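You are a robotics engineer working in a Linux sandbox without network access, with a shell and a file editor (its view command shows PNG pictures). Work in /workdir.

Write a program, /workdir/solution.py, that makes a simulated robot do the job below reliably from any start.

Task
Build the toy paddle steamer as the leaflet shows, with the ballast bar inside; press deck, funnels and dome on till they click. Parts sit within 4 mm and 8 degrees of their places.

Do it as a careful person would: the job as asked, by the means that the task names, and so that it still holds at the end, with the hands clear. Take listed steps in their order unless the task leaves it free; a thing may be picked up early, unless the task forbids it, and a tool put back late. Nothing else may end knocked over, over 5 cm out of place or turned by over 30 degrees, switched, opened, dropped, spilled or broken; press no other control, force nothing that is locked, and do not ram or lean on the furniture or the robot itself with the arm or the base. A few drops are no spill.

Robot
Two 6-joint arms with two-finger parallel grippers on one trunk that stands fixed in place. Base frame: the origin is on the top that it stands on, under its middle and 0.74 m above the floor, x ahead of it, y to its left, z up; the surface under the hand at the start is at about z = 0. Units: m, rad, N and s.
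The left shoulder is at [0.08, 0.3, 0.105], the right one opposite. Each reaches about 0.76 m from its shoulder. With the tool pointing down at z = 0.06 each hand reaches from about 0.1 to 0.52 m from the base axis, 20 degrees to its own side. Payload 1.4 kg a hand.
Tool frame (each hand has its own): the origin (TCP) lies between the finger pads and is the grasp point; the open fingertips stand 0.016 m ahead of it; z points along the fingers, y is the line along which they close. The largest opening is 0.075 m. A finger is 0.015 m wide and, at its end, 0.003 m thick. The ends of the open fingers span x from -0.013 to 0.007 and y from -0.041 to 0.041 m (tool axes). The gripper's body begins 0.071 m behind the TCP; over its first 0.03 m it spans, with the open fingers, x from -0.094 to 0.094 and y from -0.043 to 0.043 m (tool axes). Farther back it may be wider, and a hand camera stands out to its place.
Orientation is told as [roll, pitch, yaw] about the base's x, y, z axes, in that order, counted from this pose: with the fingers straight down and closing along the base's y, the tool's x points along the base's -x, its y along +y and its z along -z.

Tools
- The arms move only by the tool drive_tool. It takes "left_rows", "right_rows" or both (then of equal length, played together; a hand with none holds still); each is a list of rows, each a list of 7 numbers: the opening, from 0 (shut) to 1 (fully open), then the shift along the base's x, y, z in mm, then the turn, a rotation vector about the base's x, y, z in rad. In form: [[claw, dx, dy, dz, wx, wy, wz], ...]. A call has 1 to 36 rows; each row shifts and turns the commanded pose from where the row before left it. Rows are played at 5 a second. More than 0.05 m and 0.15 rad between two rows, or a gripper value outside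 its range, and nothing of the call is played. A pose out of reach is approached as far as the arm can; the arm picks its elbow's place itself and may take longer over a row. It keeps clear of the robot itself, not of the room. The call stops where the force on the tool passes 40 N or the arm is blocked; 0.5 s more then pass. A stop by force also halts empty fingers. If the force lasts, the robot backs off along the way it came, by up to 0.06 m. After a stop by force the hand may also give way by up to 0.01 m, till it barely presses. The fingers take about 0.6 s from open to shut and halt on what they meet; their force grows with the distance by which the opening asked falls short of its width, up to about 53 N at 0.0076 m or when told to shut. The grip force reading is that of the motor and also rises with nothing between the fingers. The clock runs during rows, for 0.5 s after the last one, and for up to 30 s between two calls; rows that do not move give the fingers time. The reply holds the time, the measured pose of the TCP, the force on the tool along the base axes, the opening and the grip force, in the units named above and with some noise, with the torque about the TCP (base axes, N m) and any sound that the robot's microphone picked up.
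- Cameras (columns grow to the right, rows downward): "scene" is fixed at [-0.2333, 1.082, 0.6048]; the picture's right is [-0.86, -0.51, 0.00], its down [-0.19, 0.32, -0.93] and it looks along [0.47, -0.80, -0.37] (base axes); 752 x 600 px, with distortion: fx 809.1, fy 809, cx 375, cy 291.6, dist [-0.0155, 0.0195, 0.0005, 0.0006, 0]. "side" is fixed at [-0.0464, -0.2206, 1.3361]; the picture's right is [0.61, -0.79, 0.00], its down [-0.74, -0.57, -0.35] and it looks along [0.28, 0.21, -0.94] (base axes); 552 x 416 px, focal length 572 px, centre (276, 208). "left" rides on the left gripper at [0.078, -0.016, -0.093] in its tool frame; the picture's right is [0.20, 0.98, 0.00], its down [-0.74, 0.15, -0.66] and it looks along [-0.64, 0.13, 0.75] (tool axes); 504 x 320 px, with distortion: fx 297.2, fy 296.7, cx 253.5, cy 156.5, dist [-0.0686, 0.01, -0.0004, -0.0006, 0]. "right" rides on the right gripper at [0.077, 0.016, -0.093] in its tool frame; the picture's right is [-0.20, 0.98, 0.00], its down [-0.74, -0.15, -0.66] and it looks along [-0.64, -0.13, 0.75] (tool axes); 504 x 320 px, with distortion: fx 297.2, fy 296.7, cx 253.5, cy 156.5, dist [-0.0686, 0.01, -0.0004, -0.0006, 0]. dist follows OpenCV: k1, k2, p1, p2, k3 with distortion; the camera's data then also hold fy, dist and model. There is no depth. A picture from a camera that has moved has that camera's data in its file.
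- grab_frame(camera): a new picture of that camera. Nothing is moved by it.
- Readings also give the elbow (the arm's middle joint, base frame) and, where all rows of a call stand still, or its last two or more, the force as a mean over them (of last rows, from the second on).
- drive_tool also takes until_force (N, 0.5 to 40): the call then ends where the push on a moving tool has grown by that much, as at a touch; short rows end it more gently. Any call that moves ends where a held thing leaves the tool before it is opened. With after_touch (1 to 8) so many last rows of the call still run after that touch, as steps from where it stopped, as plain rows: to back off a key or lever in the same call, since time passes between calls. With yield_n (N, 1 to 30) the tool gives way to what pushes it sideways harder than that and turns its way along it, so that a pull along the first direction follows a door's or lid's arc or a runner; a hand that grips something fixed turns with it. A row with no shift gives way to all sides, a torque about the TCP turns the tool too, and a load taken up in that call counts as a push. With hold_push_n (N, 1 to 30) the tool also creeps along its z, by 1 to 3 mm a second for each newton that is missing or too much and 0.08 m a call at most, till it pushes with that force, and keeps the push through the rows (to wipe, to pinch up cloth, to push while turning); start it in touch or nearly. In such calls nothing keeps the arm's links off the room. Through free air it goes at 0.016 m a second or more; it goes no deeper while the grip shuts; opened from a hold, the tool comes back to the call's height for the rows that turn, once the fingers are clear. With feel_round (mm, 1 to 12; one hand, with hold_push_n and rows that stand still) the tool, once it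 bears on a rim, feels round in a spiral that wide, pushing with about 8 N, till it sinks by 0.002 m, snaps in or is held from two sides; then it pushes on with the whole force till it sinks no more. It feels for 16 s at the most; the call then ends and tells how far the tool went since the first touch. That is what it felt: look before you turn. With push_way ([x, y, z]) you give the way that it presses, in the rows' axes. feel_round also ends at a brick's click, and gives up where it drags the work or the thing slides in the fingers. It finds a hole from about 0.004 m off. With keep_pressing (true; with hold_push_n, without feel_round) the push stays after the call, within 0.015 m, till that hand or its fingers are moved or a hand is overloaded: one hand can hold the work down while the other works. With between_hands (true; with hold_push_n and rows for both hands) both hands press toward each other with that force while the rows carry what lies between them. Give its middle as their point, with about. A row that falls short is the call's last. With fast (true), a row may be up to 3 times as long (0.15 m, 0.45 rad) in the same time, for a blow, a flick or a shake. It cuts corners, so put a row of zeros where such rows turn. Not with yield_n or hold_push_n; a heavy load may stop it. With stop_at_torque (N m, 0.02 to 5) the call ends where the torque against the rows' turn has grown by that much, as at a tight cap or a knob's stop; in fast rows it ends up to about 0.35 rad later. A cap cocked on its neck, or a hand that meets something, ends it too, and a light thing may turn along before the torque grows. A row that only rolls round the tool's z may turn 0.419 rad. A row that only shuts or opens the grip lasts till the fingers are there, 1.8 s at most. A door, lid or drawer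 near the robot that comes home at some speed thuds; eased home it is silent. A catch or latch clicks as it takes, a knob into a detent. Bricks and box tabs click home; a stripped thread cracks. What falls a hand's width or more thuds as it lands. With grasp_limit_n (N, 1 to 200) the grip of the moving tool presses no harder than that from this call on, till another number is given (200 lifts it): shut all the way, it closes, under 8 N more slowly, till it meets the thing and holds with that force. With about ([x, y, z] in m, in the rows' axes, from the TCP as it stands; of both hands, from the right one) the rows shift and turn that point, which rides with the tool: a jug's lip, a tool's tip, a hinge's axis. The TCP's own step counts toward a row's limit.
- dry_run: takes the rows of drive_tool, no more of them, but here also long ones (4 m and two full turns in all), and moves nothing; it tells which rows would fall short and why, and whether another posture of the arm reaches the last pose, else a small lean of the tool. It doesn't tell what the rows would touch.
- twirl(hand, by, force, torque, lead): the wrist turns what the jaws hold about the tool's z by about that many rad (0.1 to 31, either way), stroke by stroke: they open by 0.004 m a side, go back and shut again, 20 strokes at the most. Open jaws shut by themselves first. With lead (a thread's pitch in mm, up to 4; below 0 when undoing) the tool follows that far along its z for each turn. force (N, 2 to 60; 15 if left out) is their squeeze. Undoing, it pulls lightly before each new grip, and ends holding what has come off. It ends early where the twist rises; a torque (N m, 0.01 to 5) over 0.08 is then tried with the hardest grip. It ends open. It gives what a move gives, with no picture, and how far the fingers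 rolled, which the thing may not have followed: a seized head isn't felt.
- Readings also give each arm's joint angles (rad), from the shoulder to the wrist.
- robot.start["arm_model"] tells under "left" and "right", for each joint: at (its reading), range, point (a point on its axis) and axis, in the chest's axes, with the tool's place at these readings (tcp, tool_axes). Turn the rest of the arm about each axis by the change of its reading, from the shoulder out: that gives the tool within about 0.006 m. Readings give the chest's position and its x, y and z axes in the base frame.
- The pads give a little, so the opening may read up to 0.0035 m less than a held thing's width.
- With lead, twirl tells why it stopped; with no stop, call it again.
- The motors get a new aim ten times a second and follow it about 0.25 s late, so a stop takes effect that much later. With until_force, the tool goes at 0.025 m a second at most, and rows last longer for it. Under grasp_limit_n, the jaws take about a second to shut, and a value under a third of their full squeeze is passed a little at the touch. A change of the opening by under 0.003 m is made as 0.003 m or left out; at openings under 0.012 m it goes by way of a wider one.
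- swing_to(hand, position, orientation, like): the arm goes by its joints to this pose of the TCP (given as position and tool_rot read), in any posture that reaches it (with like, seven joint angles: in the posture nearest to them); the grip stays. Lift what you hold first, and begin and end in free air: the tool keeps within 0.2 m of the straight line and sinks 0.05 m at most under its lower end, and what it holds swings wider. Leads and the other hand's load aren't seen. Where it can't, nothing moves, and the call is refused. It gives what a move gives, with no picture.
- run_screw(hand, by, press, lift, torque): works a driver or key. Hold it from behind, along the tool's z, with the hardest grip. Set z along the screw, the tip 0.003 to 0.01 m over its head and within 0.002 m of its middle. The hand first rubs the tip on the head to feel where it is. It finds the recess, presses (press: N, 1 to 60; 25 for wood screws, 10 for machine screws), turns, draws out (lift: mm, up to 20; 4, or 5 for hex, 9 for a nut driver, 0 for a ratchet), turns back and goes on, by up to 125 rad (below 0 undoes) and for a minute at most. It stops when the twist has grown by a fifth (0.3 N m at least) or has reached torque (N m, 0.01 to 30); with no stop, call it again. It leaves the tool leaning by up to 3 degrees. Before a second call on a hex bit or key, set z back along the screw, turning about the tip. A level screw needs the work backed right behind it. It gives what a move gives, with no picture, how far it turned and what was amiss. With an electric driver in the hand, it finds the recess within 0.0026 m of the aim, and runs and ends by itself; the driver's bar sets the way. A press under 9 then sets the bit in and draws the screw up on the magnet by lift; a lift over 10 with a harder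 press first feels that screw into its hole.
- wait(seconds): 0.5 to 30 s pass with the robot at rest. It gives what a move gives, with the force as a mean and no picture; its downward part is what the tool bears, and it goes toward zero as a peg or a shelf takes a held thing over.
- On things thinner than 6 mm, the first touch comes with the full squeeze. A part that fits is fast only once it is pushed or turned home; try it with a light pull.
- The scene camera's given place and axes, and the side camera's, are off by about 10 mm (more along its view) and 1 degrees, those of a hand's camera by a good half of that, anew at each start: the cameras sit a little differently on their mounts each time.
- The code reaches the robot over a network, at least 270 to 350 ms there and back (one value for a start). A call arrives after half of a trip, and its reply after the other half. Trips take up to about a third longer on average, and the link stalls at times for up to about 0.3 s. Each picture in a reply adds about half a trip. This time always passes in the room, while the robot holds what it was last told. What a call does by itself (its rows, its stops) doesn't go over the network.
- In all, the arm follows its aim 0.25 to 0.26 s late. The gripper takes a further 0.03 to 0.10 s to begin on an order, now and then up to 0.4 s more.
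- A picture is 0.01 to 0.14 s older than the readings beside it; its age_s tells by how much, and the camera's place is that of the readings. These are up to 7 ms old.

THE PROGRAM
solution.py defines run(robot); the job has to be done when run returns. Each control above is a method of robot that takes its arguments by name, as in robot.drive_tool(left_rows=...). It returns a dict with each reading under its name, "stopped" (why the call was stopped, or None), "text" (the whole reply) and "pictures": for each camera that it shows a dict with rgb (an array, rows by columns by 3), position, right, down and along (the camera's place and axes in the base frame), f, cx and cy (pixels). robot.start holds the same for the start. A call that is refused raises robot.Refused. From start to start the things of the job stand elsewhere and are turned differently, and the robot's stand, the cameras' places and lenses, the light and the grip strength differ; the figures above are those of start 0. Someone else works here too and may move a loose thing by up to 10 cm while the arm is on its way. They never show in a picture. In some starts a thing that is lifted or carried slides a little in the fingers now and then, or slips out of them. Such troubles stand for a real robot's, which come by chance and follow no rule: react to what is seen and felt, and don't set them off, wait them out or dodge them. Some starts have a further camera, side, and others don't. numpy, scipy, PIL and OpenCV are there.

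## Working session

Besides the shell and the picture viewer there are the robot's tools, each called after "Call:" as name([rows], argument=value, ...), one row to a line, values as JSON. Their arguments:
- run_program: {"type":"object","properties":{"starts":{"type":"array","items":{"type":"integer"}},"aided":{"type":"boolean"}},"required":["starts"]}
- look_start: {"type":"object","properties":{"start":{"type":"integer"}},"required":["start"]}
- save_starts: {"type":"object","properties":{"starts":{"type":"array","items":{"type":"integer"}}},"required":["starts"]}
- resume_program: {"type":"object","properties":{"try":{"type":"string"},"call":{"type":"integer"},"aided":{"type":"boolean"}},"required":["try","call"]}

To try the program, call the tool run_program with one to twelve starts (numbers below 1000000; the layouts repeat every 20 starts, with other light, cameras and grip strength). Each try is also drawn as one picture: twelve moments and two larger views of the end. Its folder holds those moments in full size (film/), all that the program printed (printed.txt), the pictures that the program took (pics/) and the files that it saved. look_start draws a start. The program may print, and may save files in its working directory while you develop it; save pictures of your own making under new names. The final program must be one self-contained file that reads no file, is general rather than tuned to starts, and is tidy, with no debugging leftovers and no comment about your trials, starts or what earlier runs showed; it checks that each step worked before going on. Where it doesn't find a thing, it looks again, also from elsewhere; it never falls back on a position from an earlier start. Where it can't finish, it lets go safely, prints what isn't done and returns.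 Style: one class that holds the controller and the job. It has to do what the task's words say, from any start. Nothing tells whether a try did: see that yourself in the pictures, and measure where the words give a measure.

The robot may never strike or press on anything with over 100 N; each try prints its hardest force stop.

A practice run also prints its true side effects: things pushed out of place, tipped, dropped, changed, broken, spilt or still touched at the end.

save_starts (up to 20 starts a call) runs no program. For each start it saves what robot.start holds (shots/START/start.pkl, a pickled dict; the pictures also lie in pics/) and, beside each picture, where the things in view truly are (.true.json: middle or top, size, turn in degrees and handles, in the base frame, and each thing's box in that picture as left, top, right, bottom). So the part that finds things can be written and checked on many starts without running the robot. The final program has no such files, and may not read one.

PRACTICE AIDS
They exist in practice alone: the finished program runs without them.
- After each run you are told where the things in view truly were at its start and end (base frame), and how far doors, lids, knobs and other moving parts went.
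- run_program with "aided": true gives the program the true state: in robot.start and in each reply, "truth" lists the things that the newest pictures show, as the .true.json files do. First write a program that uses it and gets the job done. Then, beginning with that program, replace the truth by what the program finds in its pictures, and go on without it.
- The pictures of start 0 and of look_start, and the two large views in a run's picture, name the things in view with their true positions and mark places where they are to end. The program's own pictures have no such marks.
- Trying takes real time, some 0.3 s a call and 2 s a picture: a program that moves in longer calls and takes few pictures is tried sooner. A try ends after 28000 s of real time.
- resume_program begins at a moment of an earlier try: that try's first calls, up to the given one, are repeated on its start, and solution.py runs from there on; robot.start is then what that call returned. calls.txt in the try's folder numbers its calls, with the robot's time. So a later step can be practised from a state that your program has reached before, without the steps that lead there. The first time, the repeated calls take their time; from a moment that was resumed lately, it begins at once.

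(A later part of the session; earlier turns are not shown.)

```bash
cd /workdir; ls; wc -l src/*.py; cat dev/mk.sh; cat dev/tail.py; ls runs | tail -5
```

```text
dev
pics
runs
shots
solution.py
src
start0
v
   278 src/a_geo.py
   119 src/b_parts.py
   170 src/c_kit.py
   418 src/d_vision.py
   199 src/e_filter.py
   274 src/f_find.py
   202 src/g_move.py
    97 src/h_plan.py
   400 src/i_job.py
  2157 total
#!/bin/sh
cd /workdir; cat src/[a-y]_*.py > dev/core.py
if [ "$1" = final ]; then cp dev/core.py solution.py; elif [ -n "$1" ]; then cat dev/core.py $1 > solution.py; fi


def run(robot):
    import sys
    sys.path.insert(0, '/workdir/dev')
    import rec
    b, go = rec.instrument(globals(), robot)
    go(lambda b: b.build())
021_start49
021_start50
021_start52
021_start56
022_start0
```

```bash
cd /workdir; cat src/h_plan.py
```

```text
    # -----------------------------------------------------------------------------------------
    # Choosing the hand, the grasp and, if need be, a stop on the way
    # -----------------------------------------------------------------------------------------

    def awkwardness(self, arm, tools, widths, rise, surroundings, pressing=False):
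        """A cost for poses of the tool that it also has to rise from; infinite where it can't."""
        cost = np.full(tools.shape[:-2], np.inf)
        able = tools[..., 2, 2] < -0.15
        q = np.array([self.readings_for(arm, lifted(tools[able], height)) for height in (0, rise)])
        room = joint_room(q).min(axis=0)
        able[able] = room > 0.03
        cost[able] = (1.5 * ramp(room, 0.25, 0.03)**2 + 3 * cramped(q).max(axis=0))[room > 0.03]
        if pressing:
            q = self.readings_for(arm, tools[able])
            cost[able] += 2 * ramp(joint_room(q + push_lead(arm.side, q, 25)), 0, -0.2)
        sight = tools[..., 2, :3] @ arm.camera.local[:3, 2]
        cost += 1.5 * (1 + tools[..., 2, 2]) + 2 * ramp(sight, -0.7, 0.1)
        for width in np.unique(widths):
            some = able & (widths == width)
            centres, radii = hand_balls(min(width + JAW_PLAY, FULL_OPENING))
            placed = apply(tools[some], centres)
            floor = (self.height_of(placed) - radii).min(axis=-1)
            fine = np.where(floor > 0, 3 * ramp(floor, 0.002, 0), np.inf)
            if surroundings:
                near = surroundings.query(placed[floor > 0], eps=0.05, distance_upper_bound=0.08)[0]
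                fine[floor > 0] += np.interp((near - radii).min(axis=-1) / MM, [-3, 0, 3, 8], [30, 4, 1, 0],
                                             left=np.inf)
            cost[some] += fine
        return cost

    def tried_before(self, failures, tools):
        """A cost for poses of the tool that are like one that has failed."""
        return sum(1.5 * ramp((tools[..., :3, :3] * failed[:3, :3]).sum(axis=(-2, -1)), 2.5, 3)
                   * (norm(tools[..., :3, 3] - failed[:3, 3]) < 0.02) for failed in failures)

    def grasp_costs(self, part, pose, rise, surroundings=None, pressing=False):
        """The cost of holding a part at a pose, for each arm, twin and grasp."""
        tools = (pose @ part.twins)[:, None] @ part.grasps.tools
        costs = [self.awkwardness(arm, tools, part.grasps.widths, rise, surroundings, pressing)
                 for arm in self.arms]
        return costs + part.grasps.costs / 2 + self.tried_before(part.failed_grasps, tools)

    def stops_for(self, part, surroundings):
        """Poses in which a part can be put down, at the freest spots of the board."""
        spots = apply(self.pose_of(self.board),
                      np.mgrid[-0.14:0.15:0.01, -0.35:0.36:0.01, BOARD_TOP:1].reshape(3, -1).T)
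        room = np.minimum(surroundings.query(spots + [0, 0, 0.015])[0], self.on_board(spots) + 0.03)
        lying = np.vstack([headings(part, rest, 12) @ resting(part.shape, rest)
                           for rest in (*part.rests, *part.tips_from)])
        points, stops = thinned(part.shape.points, 0.008), []
        for _ in range(5):
            spot = spots[room.argmax()]
            room[norm(spots - spot) < 0.1] = -1
            placed = apply(shift(spot) @ lying, points)
            free = surroundings.query(placed, distance_upper_bound=0.02)[0].min(axis=1) > 0.01
            stops += list(shift(spot) @ lying[free])
        return stops

    def costs_ahead(self, costs):
        """From the costs of the grasps at the seat and at each stop, those of going on to the seat."""
        ahead = costs[:1]
        for _ in range(3):
            onward = STOP_COST + (costs[1:] + ahead.min(axis=0)).min(axis=(1, 2), keepdims=True)
            ahead = np.vstack([costs[:1], costs[1:] + onward])
        return ahead

    def plan(self, part):
        """The arm and grasp with which to take a part, and its next stop; None for its seat."""
        part.grasps = part.grasps or grasps_of(part)
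        pose, tools = self.pose_of(part), part.twins[:, None] @ part.grasps.tools
        surroundings = self.surroundings(part)
        taking = self.grasp_costs(part, pose, 0.02, self.surroundings(part, own_body=False))
        seating = self.grasp_costs(part, self.seat_of(part), part.mouths[0] + HOVER, surroundings, part.clicks)
        costs = np.where(part.grasps.seats, seating.min(axis=1), np.inf)[None]
        stops, checked, refusals = [None], {0}, 0
        while refusals < MOST_REFUSALS:
            if len(stops) == 1 and (taking.min(axis=1) + costs).min() > STOP_COST:
                stops += self.stops_for(part, surroundings)
                costs = np.array([*costs] + [self.grasp_costs(part, at, 0.02).min(axis=1) for at in stops[1:]])
            total = taking.min(axis=1) + self.costs_ahead(costs)
            if np.isinf(total.min()):
                break
            stop, side, grasp = np.unravel_index(total.argmin(), total.shape)
            twin = taking[side, :, grasp].argmin()
            arm, tool = self.arms[side], tools[twin, grasp]
            if stop not in checked:
                checked.add(stop)
                costs[stop] = self.grasp_costs(part, stops[stop], 0.02, surroundings).min(axis=1)
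            elif self.reaches(arm, [pose @ backed_off(part, tool), pose @ tool, lifted(pose @ tool, 0.025)]):
                return Record(arm=arm, tool=tool, width=part.grasps.widths[grasp], stop=stops[stop],
                              cost=total.min())
            else:
                refusals += 1
                taking[side] += self.tried_before([pose @ tool], pose @ tools) / 2
                taking[side, twin, grasp] = np.inf
        raise RuntimeError(f"no hand can get at the {part.name}")
```

```bash
cd /workdir; cat src/g_move.py src/i_job.py
```

```text
    # -----------------------------------------------------------------------------------------
    # Moving the arms
    # -----------------------------------------------------------------------------------------

    def tool_at(self, arm, q):
        """Where the tool truly is at such readings of the joints."""
        return motion(self.state[arm.slot]) @ forward(arm.side, q + self.joint_errors(arm, self.state))

    def readings_for(self, arm, tool):
        """What the joints read when the tool truly is at that pose, in their range or not."""
        foot = motion(self.state[arm.slot])
        return backward(arm.side, inverse(foot) @ tool) - self.joint_errors(arm, self.state)

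    def posture_for(self, arm, tool):
        return posture(arm.side, forward(arm.side, self.readings_for(arm, tool)))

    def drive(self, arm, commands, pace=1.0, rest=1, **options):
        """Plays the rows that lead the arm's command through the given joint angles."""
        path = [arm.command]
        for goal in np.clip(commands, JOINT_LOW, JOINT_HIGH):
            steps = 6 * steps_between(forward(arm.side, np.linspace(path[-1], goal, 7)))
            count = max(norm(steps[:, :3]).max() / 0.045, norm(steps[:, 3:]).max() / 0.14) / pace
            path += list(np.linspace(path[-1], goal, int(count) + 2)[1:])
        rows = rows_for(arm.side, path + path[-1:] * rest, arm.claw)
        for first in range(0, len(rows), 36):
            reply = self.robot.drive_tool(**{arm.hand + "_rows": rows[first:first + 36]}, **options)
            self.read(reply)
            if reply["stopped"] or "out of reach" in reply["text"]:
                for each in self.arms:
                    each.command, each.in_step = each.q, False
                raise RuntimeError(f"the {arm.hand} arm stopped: {reply['stopped'] or 'out of reach'}")
        arm.command = path[-1]

    def fall_in_step(self, arm):
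        """After a stop the commanded pose is not known; a swing on the spot sets it anew."""
        tool = forward(arm.side, arm.command)
        angles = Rotation.from_matrix((tool @ FINGERS_DOWN)[:3, :3]).as_euler("xyz")
        with suppress(self.robot.Refused):
            self.read(self.robot.swing_to(hand=arm.hand, position=tool[:3, 3].tolist(),
                                          orientation=angles.tolist()))
            arm.in_step = True

    def reaches(self, arm, tools):
        """Asks the robot whether the arm gets to these poses, and a little beyond, clear of its body."""
        self.make_room_for(arm)
        first, *others = [self.posture_for(arm, tool) + [0.015, 0, 0.035, -0.035, 0, 0] for tool in tools]
        rows = rows_for(arm.side, [*np.linspace(arm.command, first, 25), *others], 1)
        return "fall short" not in self.robot.dry_run(**{arm.hand + "_rows": rows})["text"]

    def lead(self, arm, q, ways):
        """How far joints are to be commanded ahead to turn those ways (1 or -1); with 0 they are slack."""
        weight = SAG + (arm.load.weight if arm.load else 0)
        return ways * (friction(arm.side, q) + np.where(ways > 0, *arm.sticking)) - push_lead(arm.side, q, weight)

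    def slack(self, arm):
        """The command under which no joint is pulled either way."""
        return arm.q + self.lead(arm, arm.q, 0)

    def follow(self, arm, postures, **options):
        """Moves through postures, commanding each joint ahead by as much as friction holds it back."""
        at, ways, commands = arm.q, np.clip((arm.command - self.slack(arm)) / arm.friction, -1, 1), []
        for q in postures:
            moving = np.abs(q - at) > 0.0006
            ways, at = np.where(moving, np.sign(q - at), ways), np.where(moving, q, at)
            commands.append(at + self.lead(arm, at, ways))
        self.drive(arm, commands, **options)

    def glide(self, arm, tool, stride=0.006, bias=(0, 0, 0)):
        """Moves the tool to a pose in a straight line; all the while it is drawn aside by `bias`."""
        poses = shift(bias) @ straight(self.pose_of(arm), tool, stride)
        self.follow(arm, [self.posture_for(arm, pose) for pose in poses])

    def nudge(self, arm, step):
        """Turns joints by small angles, and learns how hard they stick.

        Under a steady pull a joint sticks and then jumps; a short pull moves it more finely.
        """
        goal, slack = arm.q + step, self.slack(arm)
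        pulled = arm.q + self.lead(arm, arm.q, np.sign(step))
        if np.abs(step).max() < 0.012:
            self.drive(arm, [slack, *[pulled + PULSE_GAIN * step] * 2, slack], rest=0)
        else:
            shares = np.linspace(1, 0, int(np.abs(step).max() / 0.02) + 3)**1.3
            self.drive(arm, pulled + np.outer(1 - shares, step), rest=2)
        joints = (step < 0).astype(int), np.arange(6)
        short = np.clip(np.sign(step) * (goal - arm.q), -0.005, 0.008)
        arm.sticking[joints] = np.clip(arm.sticking[joints] + 0.6 * short, -0.6 * arm.friction, 0.02)

    def line_up(self, arm, goal, points, tolerance):
        """Nudges the joints till no point that rides with the tool is off its goal by the tolerance."""
        def distance():
            return norm(misses(arm.side, arm.q, goal, points, 1)[:-1].mean(axis=0))

        farthest = distance() + 0.006
        for leniency in np.linspace(1, 1.7, 8):
            around = misses(arm.side, arm.q + 1e-5 * np.eye(7, 6, -1), goal, points, tolerance)
            miss, slopes = around[0], (around[1:] - around[0]).reshape(6, -1) / 1e-5
            if norm(miss).max() < leniency:
                return
            for joints in JOINT_SETS:
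                step, some = np.zeros(6), slopes[joints]
                step[joints] = np.linalg.solve(some @ some.T + 400 * np.eye(len(joints)), -some @ miss.ravel())
                step = (arm.q + step).clip(JOINT_LOW + 0.02, JOINT_HIGH - 0.02) - arm.q
                step[np.abs(slopes).max(axis=1) * np.abs(step) < 0.4] = 0
                if norm(miss + (step @ slopes).reshape(-1, 3)).max() < 0.8 * leniency:
                    break
            self.nudge(arm, step)
            if distance() > farthest:
                break
        if distance() > 0.006:
            arm.sticking[:], arm.in_step = 0, False
            raise RuntimeError(f"something is in the way of the {arm.hand} hand")

    def sink(self, arm, level=0.0):
        """Lowers the tool gently, with the shoulder alone; tells whether it gets down to a level."""
        stride = 0.005
        while stride < 0.009 and self.pose_of(arm)[2, 3] > level:
            height = forward(arm.side, arm.q)[2, 3]
            command = dipped(arm.side, arm.q, stride) + self.lead(arm, arm.q, SHOULDER)
            self.drive(arm, np.linspace(arm.command, command, 4)[1:])
            if height - forward(arm.side, arm.q)[2, 3] < 0.0012:
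                stride += 0.003
        return self.pose_of(arm)[2, 3] <= level

    def shuffle(self, arm, tool, way):
        """Walks the load on from a pose of the tool in short hops; at a wall the soft wrist gives way.

        After each hop the load is set down with a wiggle.
        """
        goal = arm.q
        for distance in np.array([0, 2.5, 5, 7.5, 10]) * MM:
            height = self.tool_at(arm, np.r_[arm.q[:3], goal[3:]])[2, 3]
            goal = self.posture_for(arm, lifted(shift(distance * way) @ tool, height - tool[2, 3]))
            ways = np.clip((goal - arm.q) / 0.002 - 0.5 * SHOULDER, -1, 1)
            hop = goal + self.lead(arm, goal, ways)
            down = dipped(arm.side, goal, 0.004) + self.lead(arm, goal, ways * [1, 0, 1, 1, 1, 0] + SHOULDER)
            self.drive(arm, [hop, hop, down - WIGGLE, down - WIGGLE, down + WIGGLE, down + WIGGLE, down], rest=0)

    def set_opening(self, arm, width):
        arm.claw = min(width / FULL_OPENING, 1.0)
        self.drive(arm, [arm.command], grasp_limit_n=GRIP_FORCE)

    def surroundings(self, without=None, own_body=True):
        """A search tree of points on everything that a hand must not touch, but for the table."""
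        points = [apply(pose, shape.points) for shape, pose in self.solids(without)]
        points += self.fences + [self.own_body] * own_body
        return cKDTree(np.vstack(points), balanced_tree=False, compact_nodes=False)

    def height_of(self, points):
        """How far points are above the board or the table."""
        return points[..., 2] - BOARD_TOP * (self.on_board(points) > -0.005)

    def clearance(self, arm, tools, surroundings):
        """How near the hand and its load come to anything, for each pose of the tool."""
        centres, radii = hand_balls(round(max(arm.opening, arm.claw * FULL_OPENING), 3))
        if arm.load:
            load = apply(arm.hold, thinned(arm.load.shape.points, 0.008))
            centres, radii = np.vstack([centres, load]), np.r_[radii, np.full(len(load), 0.002)]
        placed = apply(tools, centres)
        near = surroundings.query(placed, eps=0.1, distance_upper_bound=0.1)[0]
        return (np.minimum(near, self.height_of(placed)) - radii).min(axis=-1)

    def route(self, arm, goal):
        """Postures that lead up as far as is needed to clear everything, and on across and down."""
        surroundings = self.surroundings(arm.load)
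        ends = [self.pose_of(arm), self.tool_at(arm, goal)]
        routes = []
        for drawn_in, height in product((0, 0.5, 1), np.arange(0.03, 0.3, 0.025)):
            rises = [np.unique(np.linspace(0, max(height - end[2, 3], 0), 4)) for end in ends]
            up, down = [[self.posture_for(arm, tool) for tool in lifted(end, rise)]
                        for end, rise in zip(ends, rises)]
            tops = np.array([up[-1], down[-1]])
            across = [tops[0], *(tops + drawn_in * (PARKED - tops) * [0, 1, 1, 1, 1, 0]), tops[1]]
            way = np.vstack([np.linspace(a, b, int(norm(b - a) / 0.05) + 1)
                             for a, b in zip(across, across[1:])] + [tops[1]])
            room = self.clearance(arm, self.tool_at(arm, way), surroundings).min()
            routes.append((room, up[1:], across[1:3] * bool(drawn_in) + down[::-1]))
            if room > 0.018:
                break
        return max(routes, key=lambda route: route[0])[1:]

    def make_room_for(self, arm):
        for other in self.arms:
            if other is not arm and norm(other.q - PARKED) > 0.2:
                self.travel(other, PARKED)

    def travel(self, arm, goal, opening=None):
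        """Goes to a posture by a free way, after the other arm has been parked."""
        if goal is not PARKED:
            self.make_room_for(arm)
        arm.sticking /= 2
        claw = arm.claw
        arm.claw = new_claw = claw if opening is None or arm.load else opening / FULL_OPENING
        up, onward = self.route(arm, goal)
        if up and new_claw != claw:
            arm.claw = claw
            self.follow(arm, up, rest=0)
            up, arm.claw = [], new_claw
        self.follow(arm, up + onward, pace=0.7 if arm.load else 1.0, rest=2)
        if not arm.in_step or np.abs(arm.q - goal).max() > 0.05:
            self.fall_in_step(arm)

    # -----------------------------------------------------------------------------------------
    # Handling a part
    # -----------------------------------------------------------------------------------------

    def widest_opening(self, part, tool, width):
        """How wide the fingers can stand open round a part without coming near anything else."""
        surroundings = self.surroundings(part)
        for play in np.linspace(2.6, 1, 5) * JAW_PLAY:
            opening = min(round(width + play, 3), FULL_OPENING)
            centres, radii = hand_balls(opening)
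            placed = apply(tool, centres)
            if (np.minimum(surroundings.query(placed)[0] - 0.004, self.height_of(placed)) > radii).all():
                break
        return opening

    def approach(self, arm, part, tool, opening):
        """Brings the open fingers to a pose on a part, with a look from above and one from close by."""
        clear = backed_off(part, tool)
        self.travel(arm, self.posture_for(arm, self.pose_of(part) @ clear))
        self.look(arm)
        if not part.seen:
            raise RuntimeError(f"the {part.name} is not where it was")
        arm.claw = opening / FULL_OPENING
        self.glide(arm, self.pose_of(part) @ clear)
        arm.way_out = self.pose_of(arm)
        self.glide(arm, self.pose_of(part) @ tool @ shift([0, 0, -0.003]), stride=0.003)
        self.look(arm)
        if part.seen is False:
            raise RuntimeError(f"the {part.name} is not between the fingers")
        tips = PAD + np.outer([-0.5, 0.5], [0, opening, 0])
        self.line_up(arm, self.posture_for(arm, self.pose_of(part) @ tool), tips, 0.001)

    def withdraw(self, arm):
        """Takes the open fingers back along their own length."""
        way_out, arm.way_out = arm.way_out, None
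        if way_out is not None:
            self.glide(arm, way_out, stride=0.004)

    def pick_up(self, part, plan):
        """Grips a part, checks the grip by its width, and lifts it."""
        arm, tool = plan.arm, self.pose_of(part) @ plan.tool
        part.failed_grasps.append(tool)     # it has failed if the part is planned for here again
        self.approach(arm, part, plan.tool, self.widest_opening(part, tool, plan.width))
        self.set_opening(arm, 0)
        if not -0.004 < arm.opening - plan.width < 0.002:
            self.set_opening(arm, max(arm.opening, plan.width) + JAW_PLAY)
            raise RuntimeError(f"the fingers did not close on the {part.name}")
        missed = vector_of(inverse(plan.tool) @ self.relative(part, arm))
        arm.hold = inverse(plan.tool @ motion(missed * [1, 0, 1, 0, 1, 0]))
        arm.load, arm.way_out, arm.taken_from = part, None, self.pose_of(part)
        arm.chances = 2 if plan.stop is None else 1
        self.note_stand(part)
        self.put(part, arm, self.pose_of(arm) @ arm.hold, IN_HAND, tool)
        self.glide(arm, lifted(self.pose_of(arm), max(part.mouths[0] + HOVER, 0.025)), stride=0.003)

    def note_stand(self, part):
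        """The holder that a part is taken from stays behind as an obstacle."""
        if part.in_stand:
            pose = self.pose_of(part) @ inverse(part.rests[0])
            place = shift([*pose[:2, 3], BOARD_TOP]) @ turn(Z, np.arctan2(-pose[0, 1], pose[1, 1]))
            self.fixtures.append((part.stand, inverse(self.pose_of(self.board)) @ place))
            part.in_stand, part.shape = False, part.bare

    def carry(self, arm, carrier, places):
        """Takes the load to well above the place that suits the arm best, and gives that place."""
        part = arm.load
        places, surroundings = (places[:, None] @ part.twins).reshape(-1, 4, 4), self.surroundings(part)
        tools = self.pose_of(carrier) @ places @ inverse(arm.hold)
        widths = np.full(len(tools), round(arm.opening, 3))
        low, high = (0, part.mouths[0]) if carrier else (0.002, 0.002)
        costs = self.awkwardness(arm, lifted(tools, low), widths, high, surroundings, carrier and part.clicks)
< truncated lines 274-310 >
...the last millimetres, which keeps the aim.
        """
        tolerance = np.array([0.1 * MM + 0.35 * arm.load.play] * 2 + [HOVER / 2])
        self.sight_boat(arm)
        for leniency in (1.2, 1.3, 1.5, 1.8, 2.2):
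            goal = dipped(arm.side, self.posture_for(arm, self.tool_for(arm, place)), -HOVER)
            points = apply(self.relative(arm, arm.load), foot_of(arm.load, place))
            if norm(misses(arm.side, arm.q, goal, points, tolerance)).max() < leniency:
                return
            self.line_up(arm, goal, points, tolerance)
            self.watch(arm)

    def foot_error(self, part, place):
        """How far the middle of a part's foot is beside a place, and its highest corner above it."""
        errors = apply(self.relative(part.carrier, part) - place, foot_of(part, place))
        return np.r_[errors[:, :2].mean(axis=0), errors[:, 2].max()]

    def bottom_out(self, arm, seat, depth):
        """Slides the load down a fit of that depth till it rests; tells whether it is seen in its seat."""
        part, level = arm.load, self.tool_for(arm, seat)[2, 3]
        left = self.pose_of(arm)[2, 3] - level
        if left > 0.008:
            self.glide(arm, lifted(self.pose_of(arm), 0.003 - left), stride=0.0025)
        self.sink(arm, level)
        self.unsettle(self.hull, TOUCHED)
        self.look(arm)
        return self.foot_error(part, seat)[2] < max(0.003 + 0.002 * part.clicks, 0.4 * depth)

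    def enter(self, arm, seat, height):
        """Taps the load on a mouth above its seat, here and there, till it goes in.

        Each tap that fails rules out the spots where it began and ended.  It also shows by how much
        the camera misjudges the height, and so the distance along its line of sight.
        """
        part, mouth = arm.load, lifted(seat, height)
        spots = part.play * np.mgrid[-5:5.1:0.25, -5:5.1:0.25, 0:1].reshape(3, -1).T
        open_yet, aim, biases = np.ones(len(spots)), np.zeros(3), [np.zeros(3)] * 2
        for _ in range(MOST_TAPS):
            self.hover(arm, shift(aim) @ mouth)
            above, hold = arm.q, arm.hold
            entered = self.sink(arm, self.tool_for(arm, mouth)[2, 3] - min(0.45 * height, 0.004))
            self.unsettle(self.hull, TOUCHED)
            self.look(arm)
            pushed_up = apply(self.pose_of(arm) @ (arm.hold - hold), foot_of(part, seat))[:, 2].mean()
            if entered and pushed_up < 0.002:
                if height > part.mouths[-1] or self.bottom_out(arm, seat, height):
                    return
            error = self.foot_error(part, mouth)
            sight = unit(mouth[:3, 3] - self.relative(part.carrier, arm.camera)[:3, 3])
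            if abs(error[2]) < 0.004:
                biases.append(sight / min(sight[2], -0.4) * np.clip(error[2], -0.003, 0.003) * [1, 1, 0])
            for spot in (aim, error):
                open_yet *= 1 - 0.7 * np.exp(-(norm((spots - spot)[:, :2]) / part.play)**2)
            off = (spots - np.mean(biases, axis=0)) @ (np.eye(3) - 0.6 * np.outer(sight, sight))
            aim = spots[np.argmax(open_yet / (1 + (norm(off[:, :2]) / MM)**2)**2)]
            self.line_up(arm, above, PAD[None], 0.002)
        raise RuntimeError(f"the {part.name} does not go into its place")

    def ways_in(self, arm, seat):
        """For each corner of a pocket, the handiest first: the two ways to it and the load's slanted pose."""
        part, mouth = arm.load, lifted(seat, arm.load.mouths[0])
        middle, options = apply(mouth, foot_of(part, mouth)).mean(axis=0), []
        for signs in np.array(list(product((1, -1), repeat=2))):
            along, across = signs * part.slant
            place = (shift(middle - [*0.004 * signs, 0]) @ turn(Y, along) @ turn(X, -across)
                     @ shift(-middle) @ mouth)
            room = joint_room(self.readings_for(arm, self.tool_for(arm, place)))
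            options.append((room, (self.pose_of(part.carrier)[:3, :2] * signs).T, place))
        return [option[1:] for option in sorted(options, key=lambda option: -option[0])]

    def edge_in(self, arm, seat):
        """Dips a corner of the load into a pocket, walks it against two walls and lowers the rest."""
        part = arm.load
        for (along, across), place in self.ways_in(arm, seat):
            self.sight_boat(arm)
            self.glide(arm, self.tool_for(arm, lifted(place, HOVER)), stride=0.003)
            self.watch(arm)
            tool = self.tool_for(arm, place)
            self.glide(arm, tool, stride=0.003)
            for way in (along, across):
                self.shuffle(arm, tool, way)
                tool[:3, 3] = self.pose_of(arm)[:3, 3] + 0.002 * way
            felt = shift(self.foot_error(part, seat) * [1, 1, 0]) @ seat
            self.glide(arm, self.tool_for(arm, felt), stride=0.004, bias=0.002 * (along + across))
            if self.bottom_out(arm, seat, part.mouths[0]):
                return
            self.glide(arm, lifted(self.pose_of(arm), 2 * HOVER), stride=0.003)
        raise RuntimeError(f"the {part.name} does not go into its place")

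    def set_down(self, arm, pose):
        """Lowers the load onto the board, at a pose that it has been carried to, and lets go."""
        self.look(arm)
        self.glide(arm, lifted(pose @ self.relative(arm.load, arm), 0.005), stride=0.004)
        self.sink(arm)
        self.let_go(arm)

    def press(self, arm, part):
        """Pushes straight down, harder and harder, till the part clicks or the fingers slide."""
        slack, height = self.slack(arm), self.pose_of(arm)[2, 3]
        for push in range(15, 51, 5):
            if part.clicked or norm(arm.force) > 33 or self.pose_of(arm)[2, 3] < height - 0.008:
                break
            self.drive(arm, [slack + push_lead(arm.side, arm.q, push)], pace=0.15, grasp_limit_n=200)
        self.drive(arm, [self.slack(arm)], pace=0.3)

    def let_go(self, arm):
        part, pose = arm.load, self.pose_of(arm.load)
        self.drive(arm, [self.slack(arm)], pace=0.1)
        arm.load, arm.way_out = None, pose @ backed_off(part, self.relative(part, arm))
        self.put(part, None, pose, LYING_ANYHOW)
        self.set_opening(arm, arm.opening + JAW_PLAY)
        self.withdraw(arm)

    def press_home(self, part):
        """Presses a part that lies in its place down with the fingertips."""
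        heading, tilt = np.mgrid[0:2 * HALF:HALF / 12, -0.8:0.81:0.1].reshape(2, -1)
        tools = turn(Z, heading) @ turn(Y, tilt) @ FINGERS_DOWN
        touch = np.where(tools[:, 2, :1] < 0.1, [5.9, 0, 13.7], [-6.8, 0, 12.4]) * MM
        tools = lifted(shift(part.pressed_at * [1, 0, 1]) @ tools @ shift(-touch), 0.004)
        placed, widths = self.pose_of(part) @ tools, np.full(len(tools), 2 * part.pressed_at[1])
        costs = np.array([self.awkwardness(arm, placed, widths, HOVER, self.surroundings(), True)
                          for arm in self.arms]) + self.tried_before(part.failed_grasps, placed)
        if np.isinf(costs.min()):
            raise RuntimeError(f"no hand can press on the {part.name}")
        arm, tool = self.arms[costs.min(axis=1).argmin()], tools[costs.min(axis=0).argmin()]
        part.failed_grasps.append(self.pose_of(part) @ tool)
        self.approach(arm, part, tool, widths[0])
        self.sink(arm)
        part.presses += 1
        self.press(arm, part)
        self.withdraw(arm)
        self.inspect(part, arm)

    # -----------------------------------------------------------------------------------------
    # The job
    # -----------------------------------------------------------------------------------------

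    def seat_of(self, part):
        return self.pose_of(part.carrier) @ part.seat

    def off_seat(self, part):
        """How far a part is from its place: a shift in its carrier's axes, and an angle."""
        pose = self.relative(part.carrier, part)
        turns = inverse(part.seat @ part.twins) @ pose
        angles = norm(vector_of(turns)[:, 3:])
        angle = np.arccos(min(turns[:, 2, 2].max(), 1)) if is_round(part) else angles.min()
        return point_of(pose - part.seat, part.shape.centre), angle

    def in_place(self, part):
        """The distance of shining steel is hard to judge, but it only lies low and level in its pocket."""
        offset, angle = self.off_seat(part)
        top, due = [apply(pose, part.shape.corners)[:, 2].max()
                    for pose in (self.relative(part.carrier, part), part.seat)]
        farthest, steepest = (0.007, 0.07) if is_steel(part) else (0.0035, 0.12)
        return norm(offset[:2]) < farthest and abs(top - due) < 0.004 and angle < steepest

    def inspect(self, part, arm):
        """Looks at a part that was put on, from two sides; it counts as loose unless it sits in its place."""
        self.put(part, part.carrier, self.seat_of(part), RELEASED)
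        self.unsettle(self.hull, TOUCHED)
        views = [self.look(arm)]
        sightings = int(bool(part.seen))
        while sightings < 2 and len(views) < 5:
            self.view_from_side(part, [arm], views)
            sightings += bool(part.seen)
            if part.seen is False and not part.clicked:
                self.put(part, part.carrier, self.seat_of(part), LYING_ANYHOW)
                sightings = int(bool(self.track(views[-1], part)))
        if not part.clicked and (sightings < 2 or not self.in_place(part)):
            self.put(part, None, self.pose_of(part), LYING_ANYHOW)

    def put_on(self, arm):
        """Takes the load to its seat, presses it if it has to click, lets go and looks at it."""
        part = arm.load
        seat = self.carry(arm, part.carrier, part.seat[None])
        if part.slant:
            self.edge_in(arm, seat)
        else:
            for height in part.mouths:
                self.enter(arm, seat, height)
        if part.clicks:
            self.press(arm, part)
        self.let_go(arm)
        self.inspect(part, arm)

    def mount(self, part):
        """Brings a part from wherever it is to its seat, or to a stop on the way there."""
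        if part.parent is None:
            self.locate(part)
            plan = self.plan(part)
            self.pick_up(part, plan)
            if plan.stop is not None:
                self.set_down(plan.arm, self.carry(plan.arm, None, plan.stop[None]))
        for arm in self.arms:
            if arm.load is part:
                self.put_on(arm)
        if self.aboard(part) and not self.done(part):
            self.press_home(part)
        if self.done(part):
            self.settle(part)

    def done(self, part):
        """A part that stays silent under three of the hardest presses can be pressed no further."""
        return self.aboard(part) and (part.clicked or not part.clicks or part.presses >= 3)

    def undone(self):
        return [part for part in self.parts if not self.done(part)]

    def check_boat(self):
        """Looks the boat over from several sides, and has a close look at what seems out of place."""
        aboard = [part for part in self.parts if self.aboard(part)]
        held_down = [name for part in aboard for name in (part.carrier.name, part.covers)]
        views, doubts = [], np.zeros(len(aboard))
        for _ in range(4):
            self.view_from_side(self.hull, self.free_arms(), views)
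            if self.hull.seen:
                doubts += [{None: 0, True: -1, False: 2}[part.seen] for part in aboard]
            elif not (self.find_boat(views) or self.find_boat(views + self.survey())):
                raise RuntimeError("the boat is nowhere to be seen")
        for part, doubt in zip(aboard, doubts):
            if doubt > 0 and not part.clicked and part.name not in held_down:
                self.inspect(part, self.viewpoint(part, self.free_arms(), [])[0])

    def put_aside(self, arm):
        """Puts the load down at a free spot: squarely if the hand can manage that, else as it hangs."""
        stops = np.array(self.stops_for(arm.load, self.surroundings(arm.load)) + [arm.taken_from])
        try:
            pose = self.carry(arm, None, stops)
        except RuntimeError:
            hanging = (shift(stops[::4, None, :3, 3]) @ ROUND[::3] @ FINGERS_DOWN @ arm.hold).reshape(-1, 4, 4)
            lowest = apply(hanging, arm.load.shape.corners)[..., 2].min(axis=1)
            lowest = np.minimum(lowest, point_of(hanging @ inverse(arm.hold), TIP)[:, 2] - 0.002)
            pose = self.carry(arm, None, lifted(hanging, BOARD_TOP - lowest))
        self.set_down(arm, pose)

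    def clear_off(self):
        """Parks the arms, and notices a load that has fallen out of the fingers."""
        for arm in self.arms:
            if arm.load:
                self.set_opening(arm, 0)
            if arm.load and arm.opening < 0.003:
                part, pose, arm.load = arm.load, self.pose_of(arm.load), None
                fall = self.height_of(apply(pose, part.shape.corners)).min()
                self.put(part, None, lifted(pose, -fall), LYING_ANYHOW)
            self.withdraw(arm)
            self.travel(arm, PARKED)

    def recover(self):
        """After a mishap, finds out anew how things stand; a grip that has failed twice is given up."""
        self.clear_off()
        self.check_boat()
        if self.at_work.tries % 3 == 0:
            self.find_parts(self.survey())
        for arm in self.arms:
            arm.chances -= 1
            if arm.load and (arm.chances < 1 or arm.load is not self.undone()[0]):
                self.put_aside(arm)

    def work(self):
        """Puts the parts on in the leaflet's order, till all are on or one has failed too often."""
        mishap = False
        while self.undone() and self.undone()[0].tries < MOST_TRIES:
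            try:
                self.undone()[0].tries += 1
                if mishap:
                    self.recover()
                self.at_work, mishap = self.undone()[0], False
                self.mount(self.at_work)
                if not self.undone():
                    self.check_boat()
            except (RuntimeError, self.robot.Refused) as trouble:
                print(f"Mishap: {trouble}")
                mishap = True

    def build(self):
        try:
            self.get_bearings()
            self.fence_off()
            self.work()
        except (RuntimeError, self.robot.Refused) as trouble:
            print(f"Giving up: {trouble}")
        for arm in self.arms:
            with suppress(RuntimeError, self.robot.Refused):
                self.clear_off()
                if arm.load:
                    self.put_aside(arm)
                    self.clear_off()
        left = [part.name for part in self.parts if not self.aboard(part) or part.clicks != part.clicked]
        print("Not on, or not heard to click: " + ", ".join(left) if left else "The steamer is built.")


def run(robot):
    SteamerBuilder(robot).build()
```

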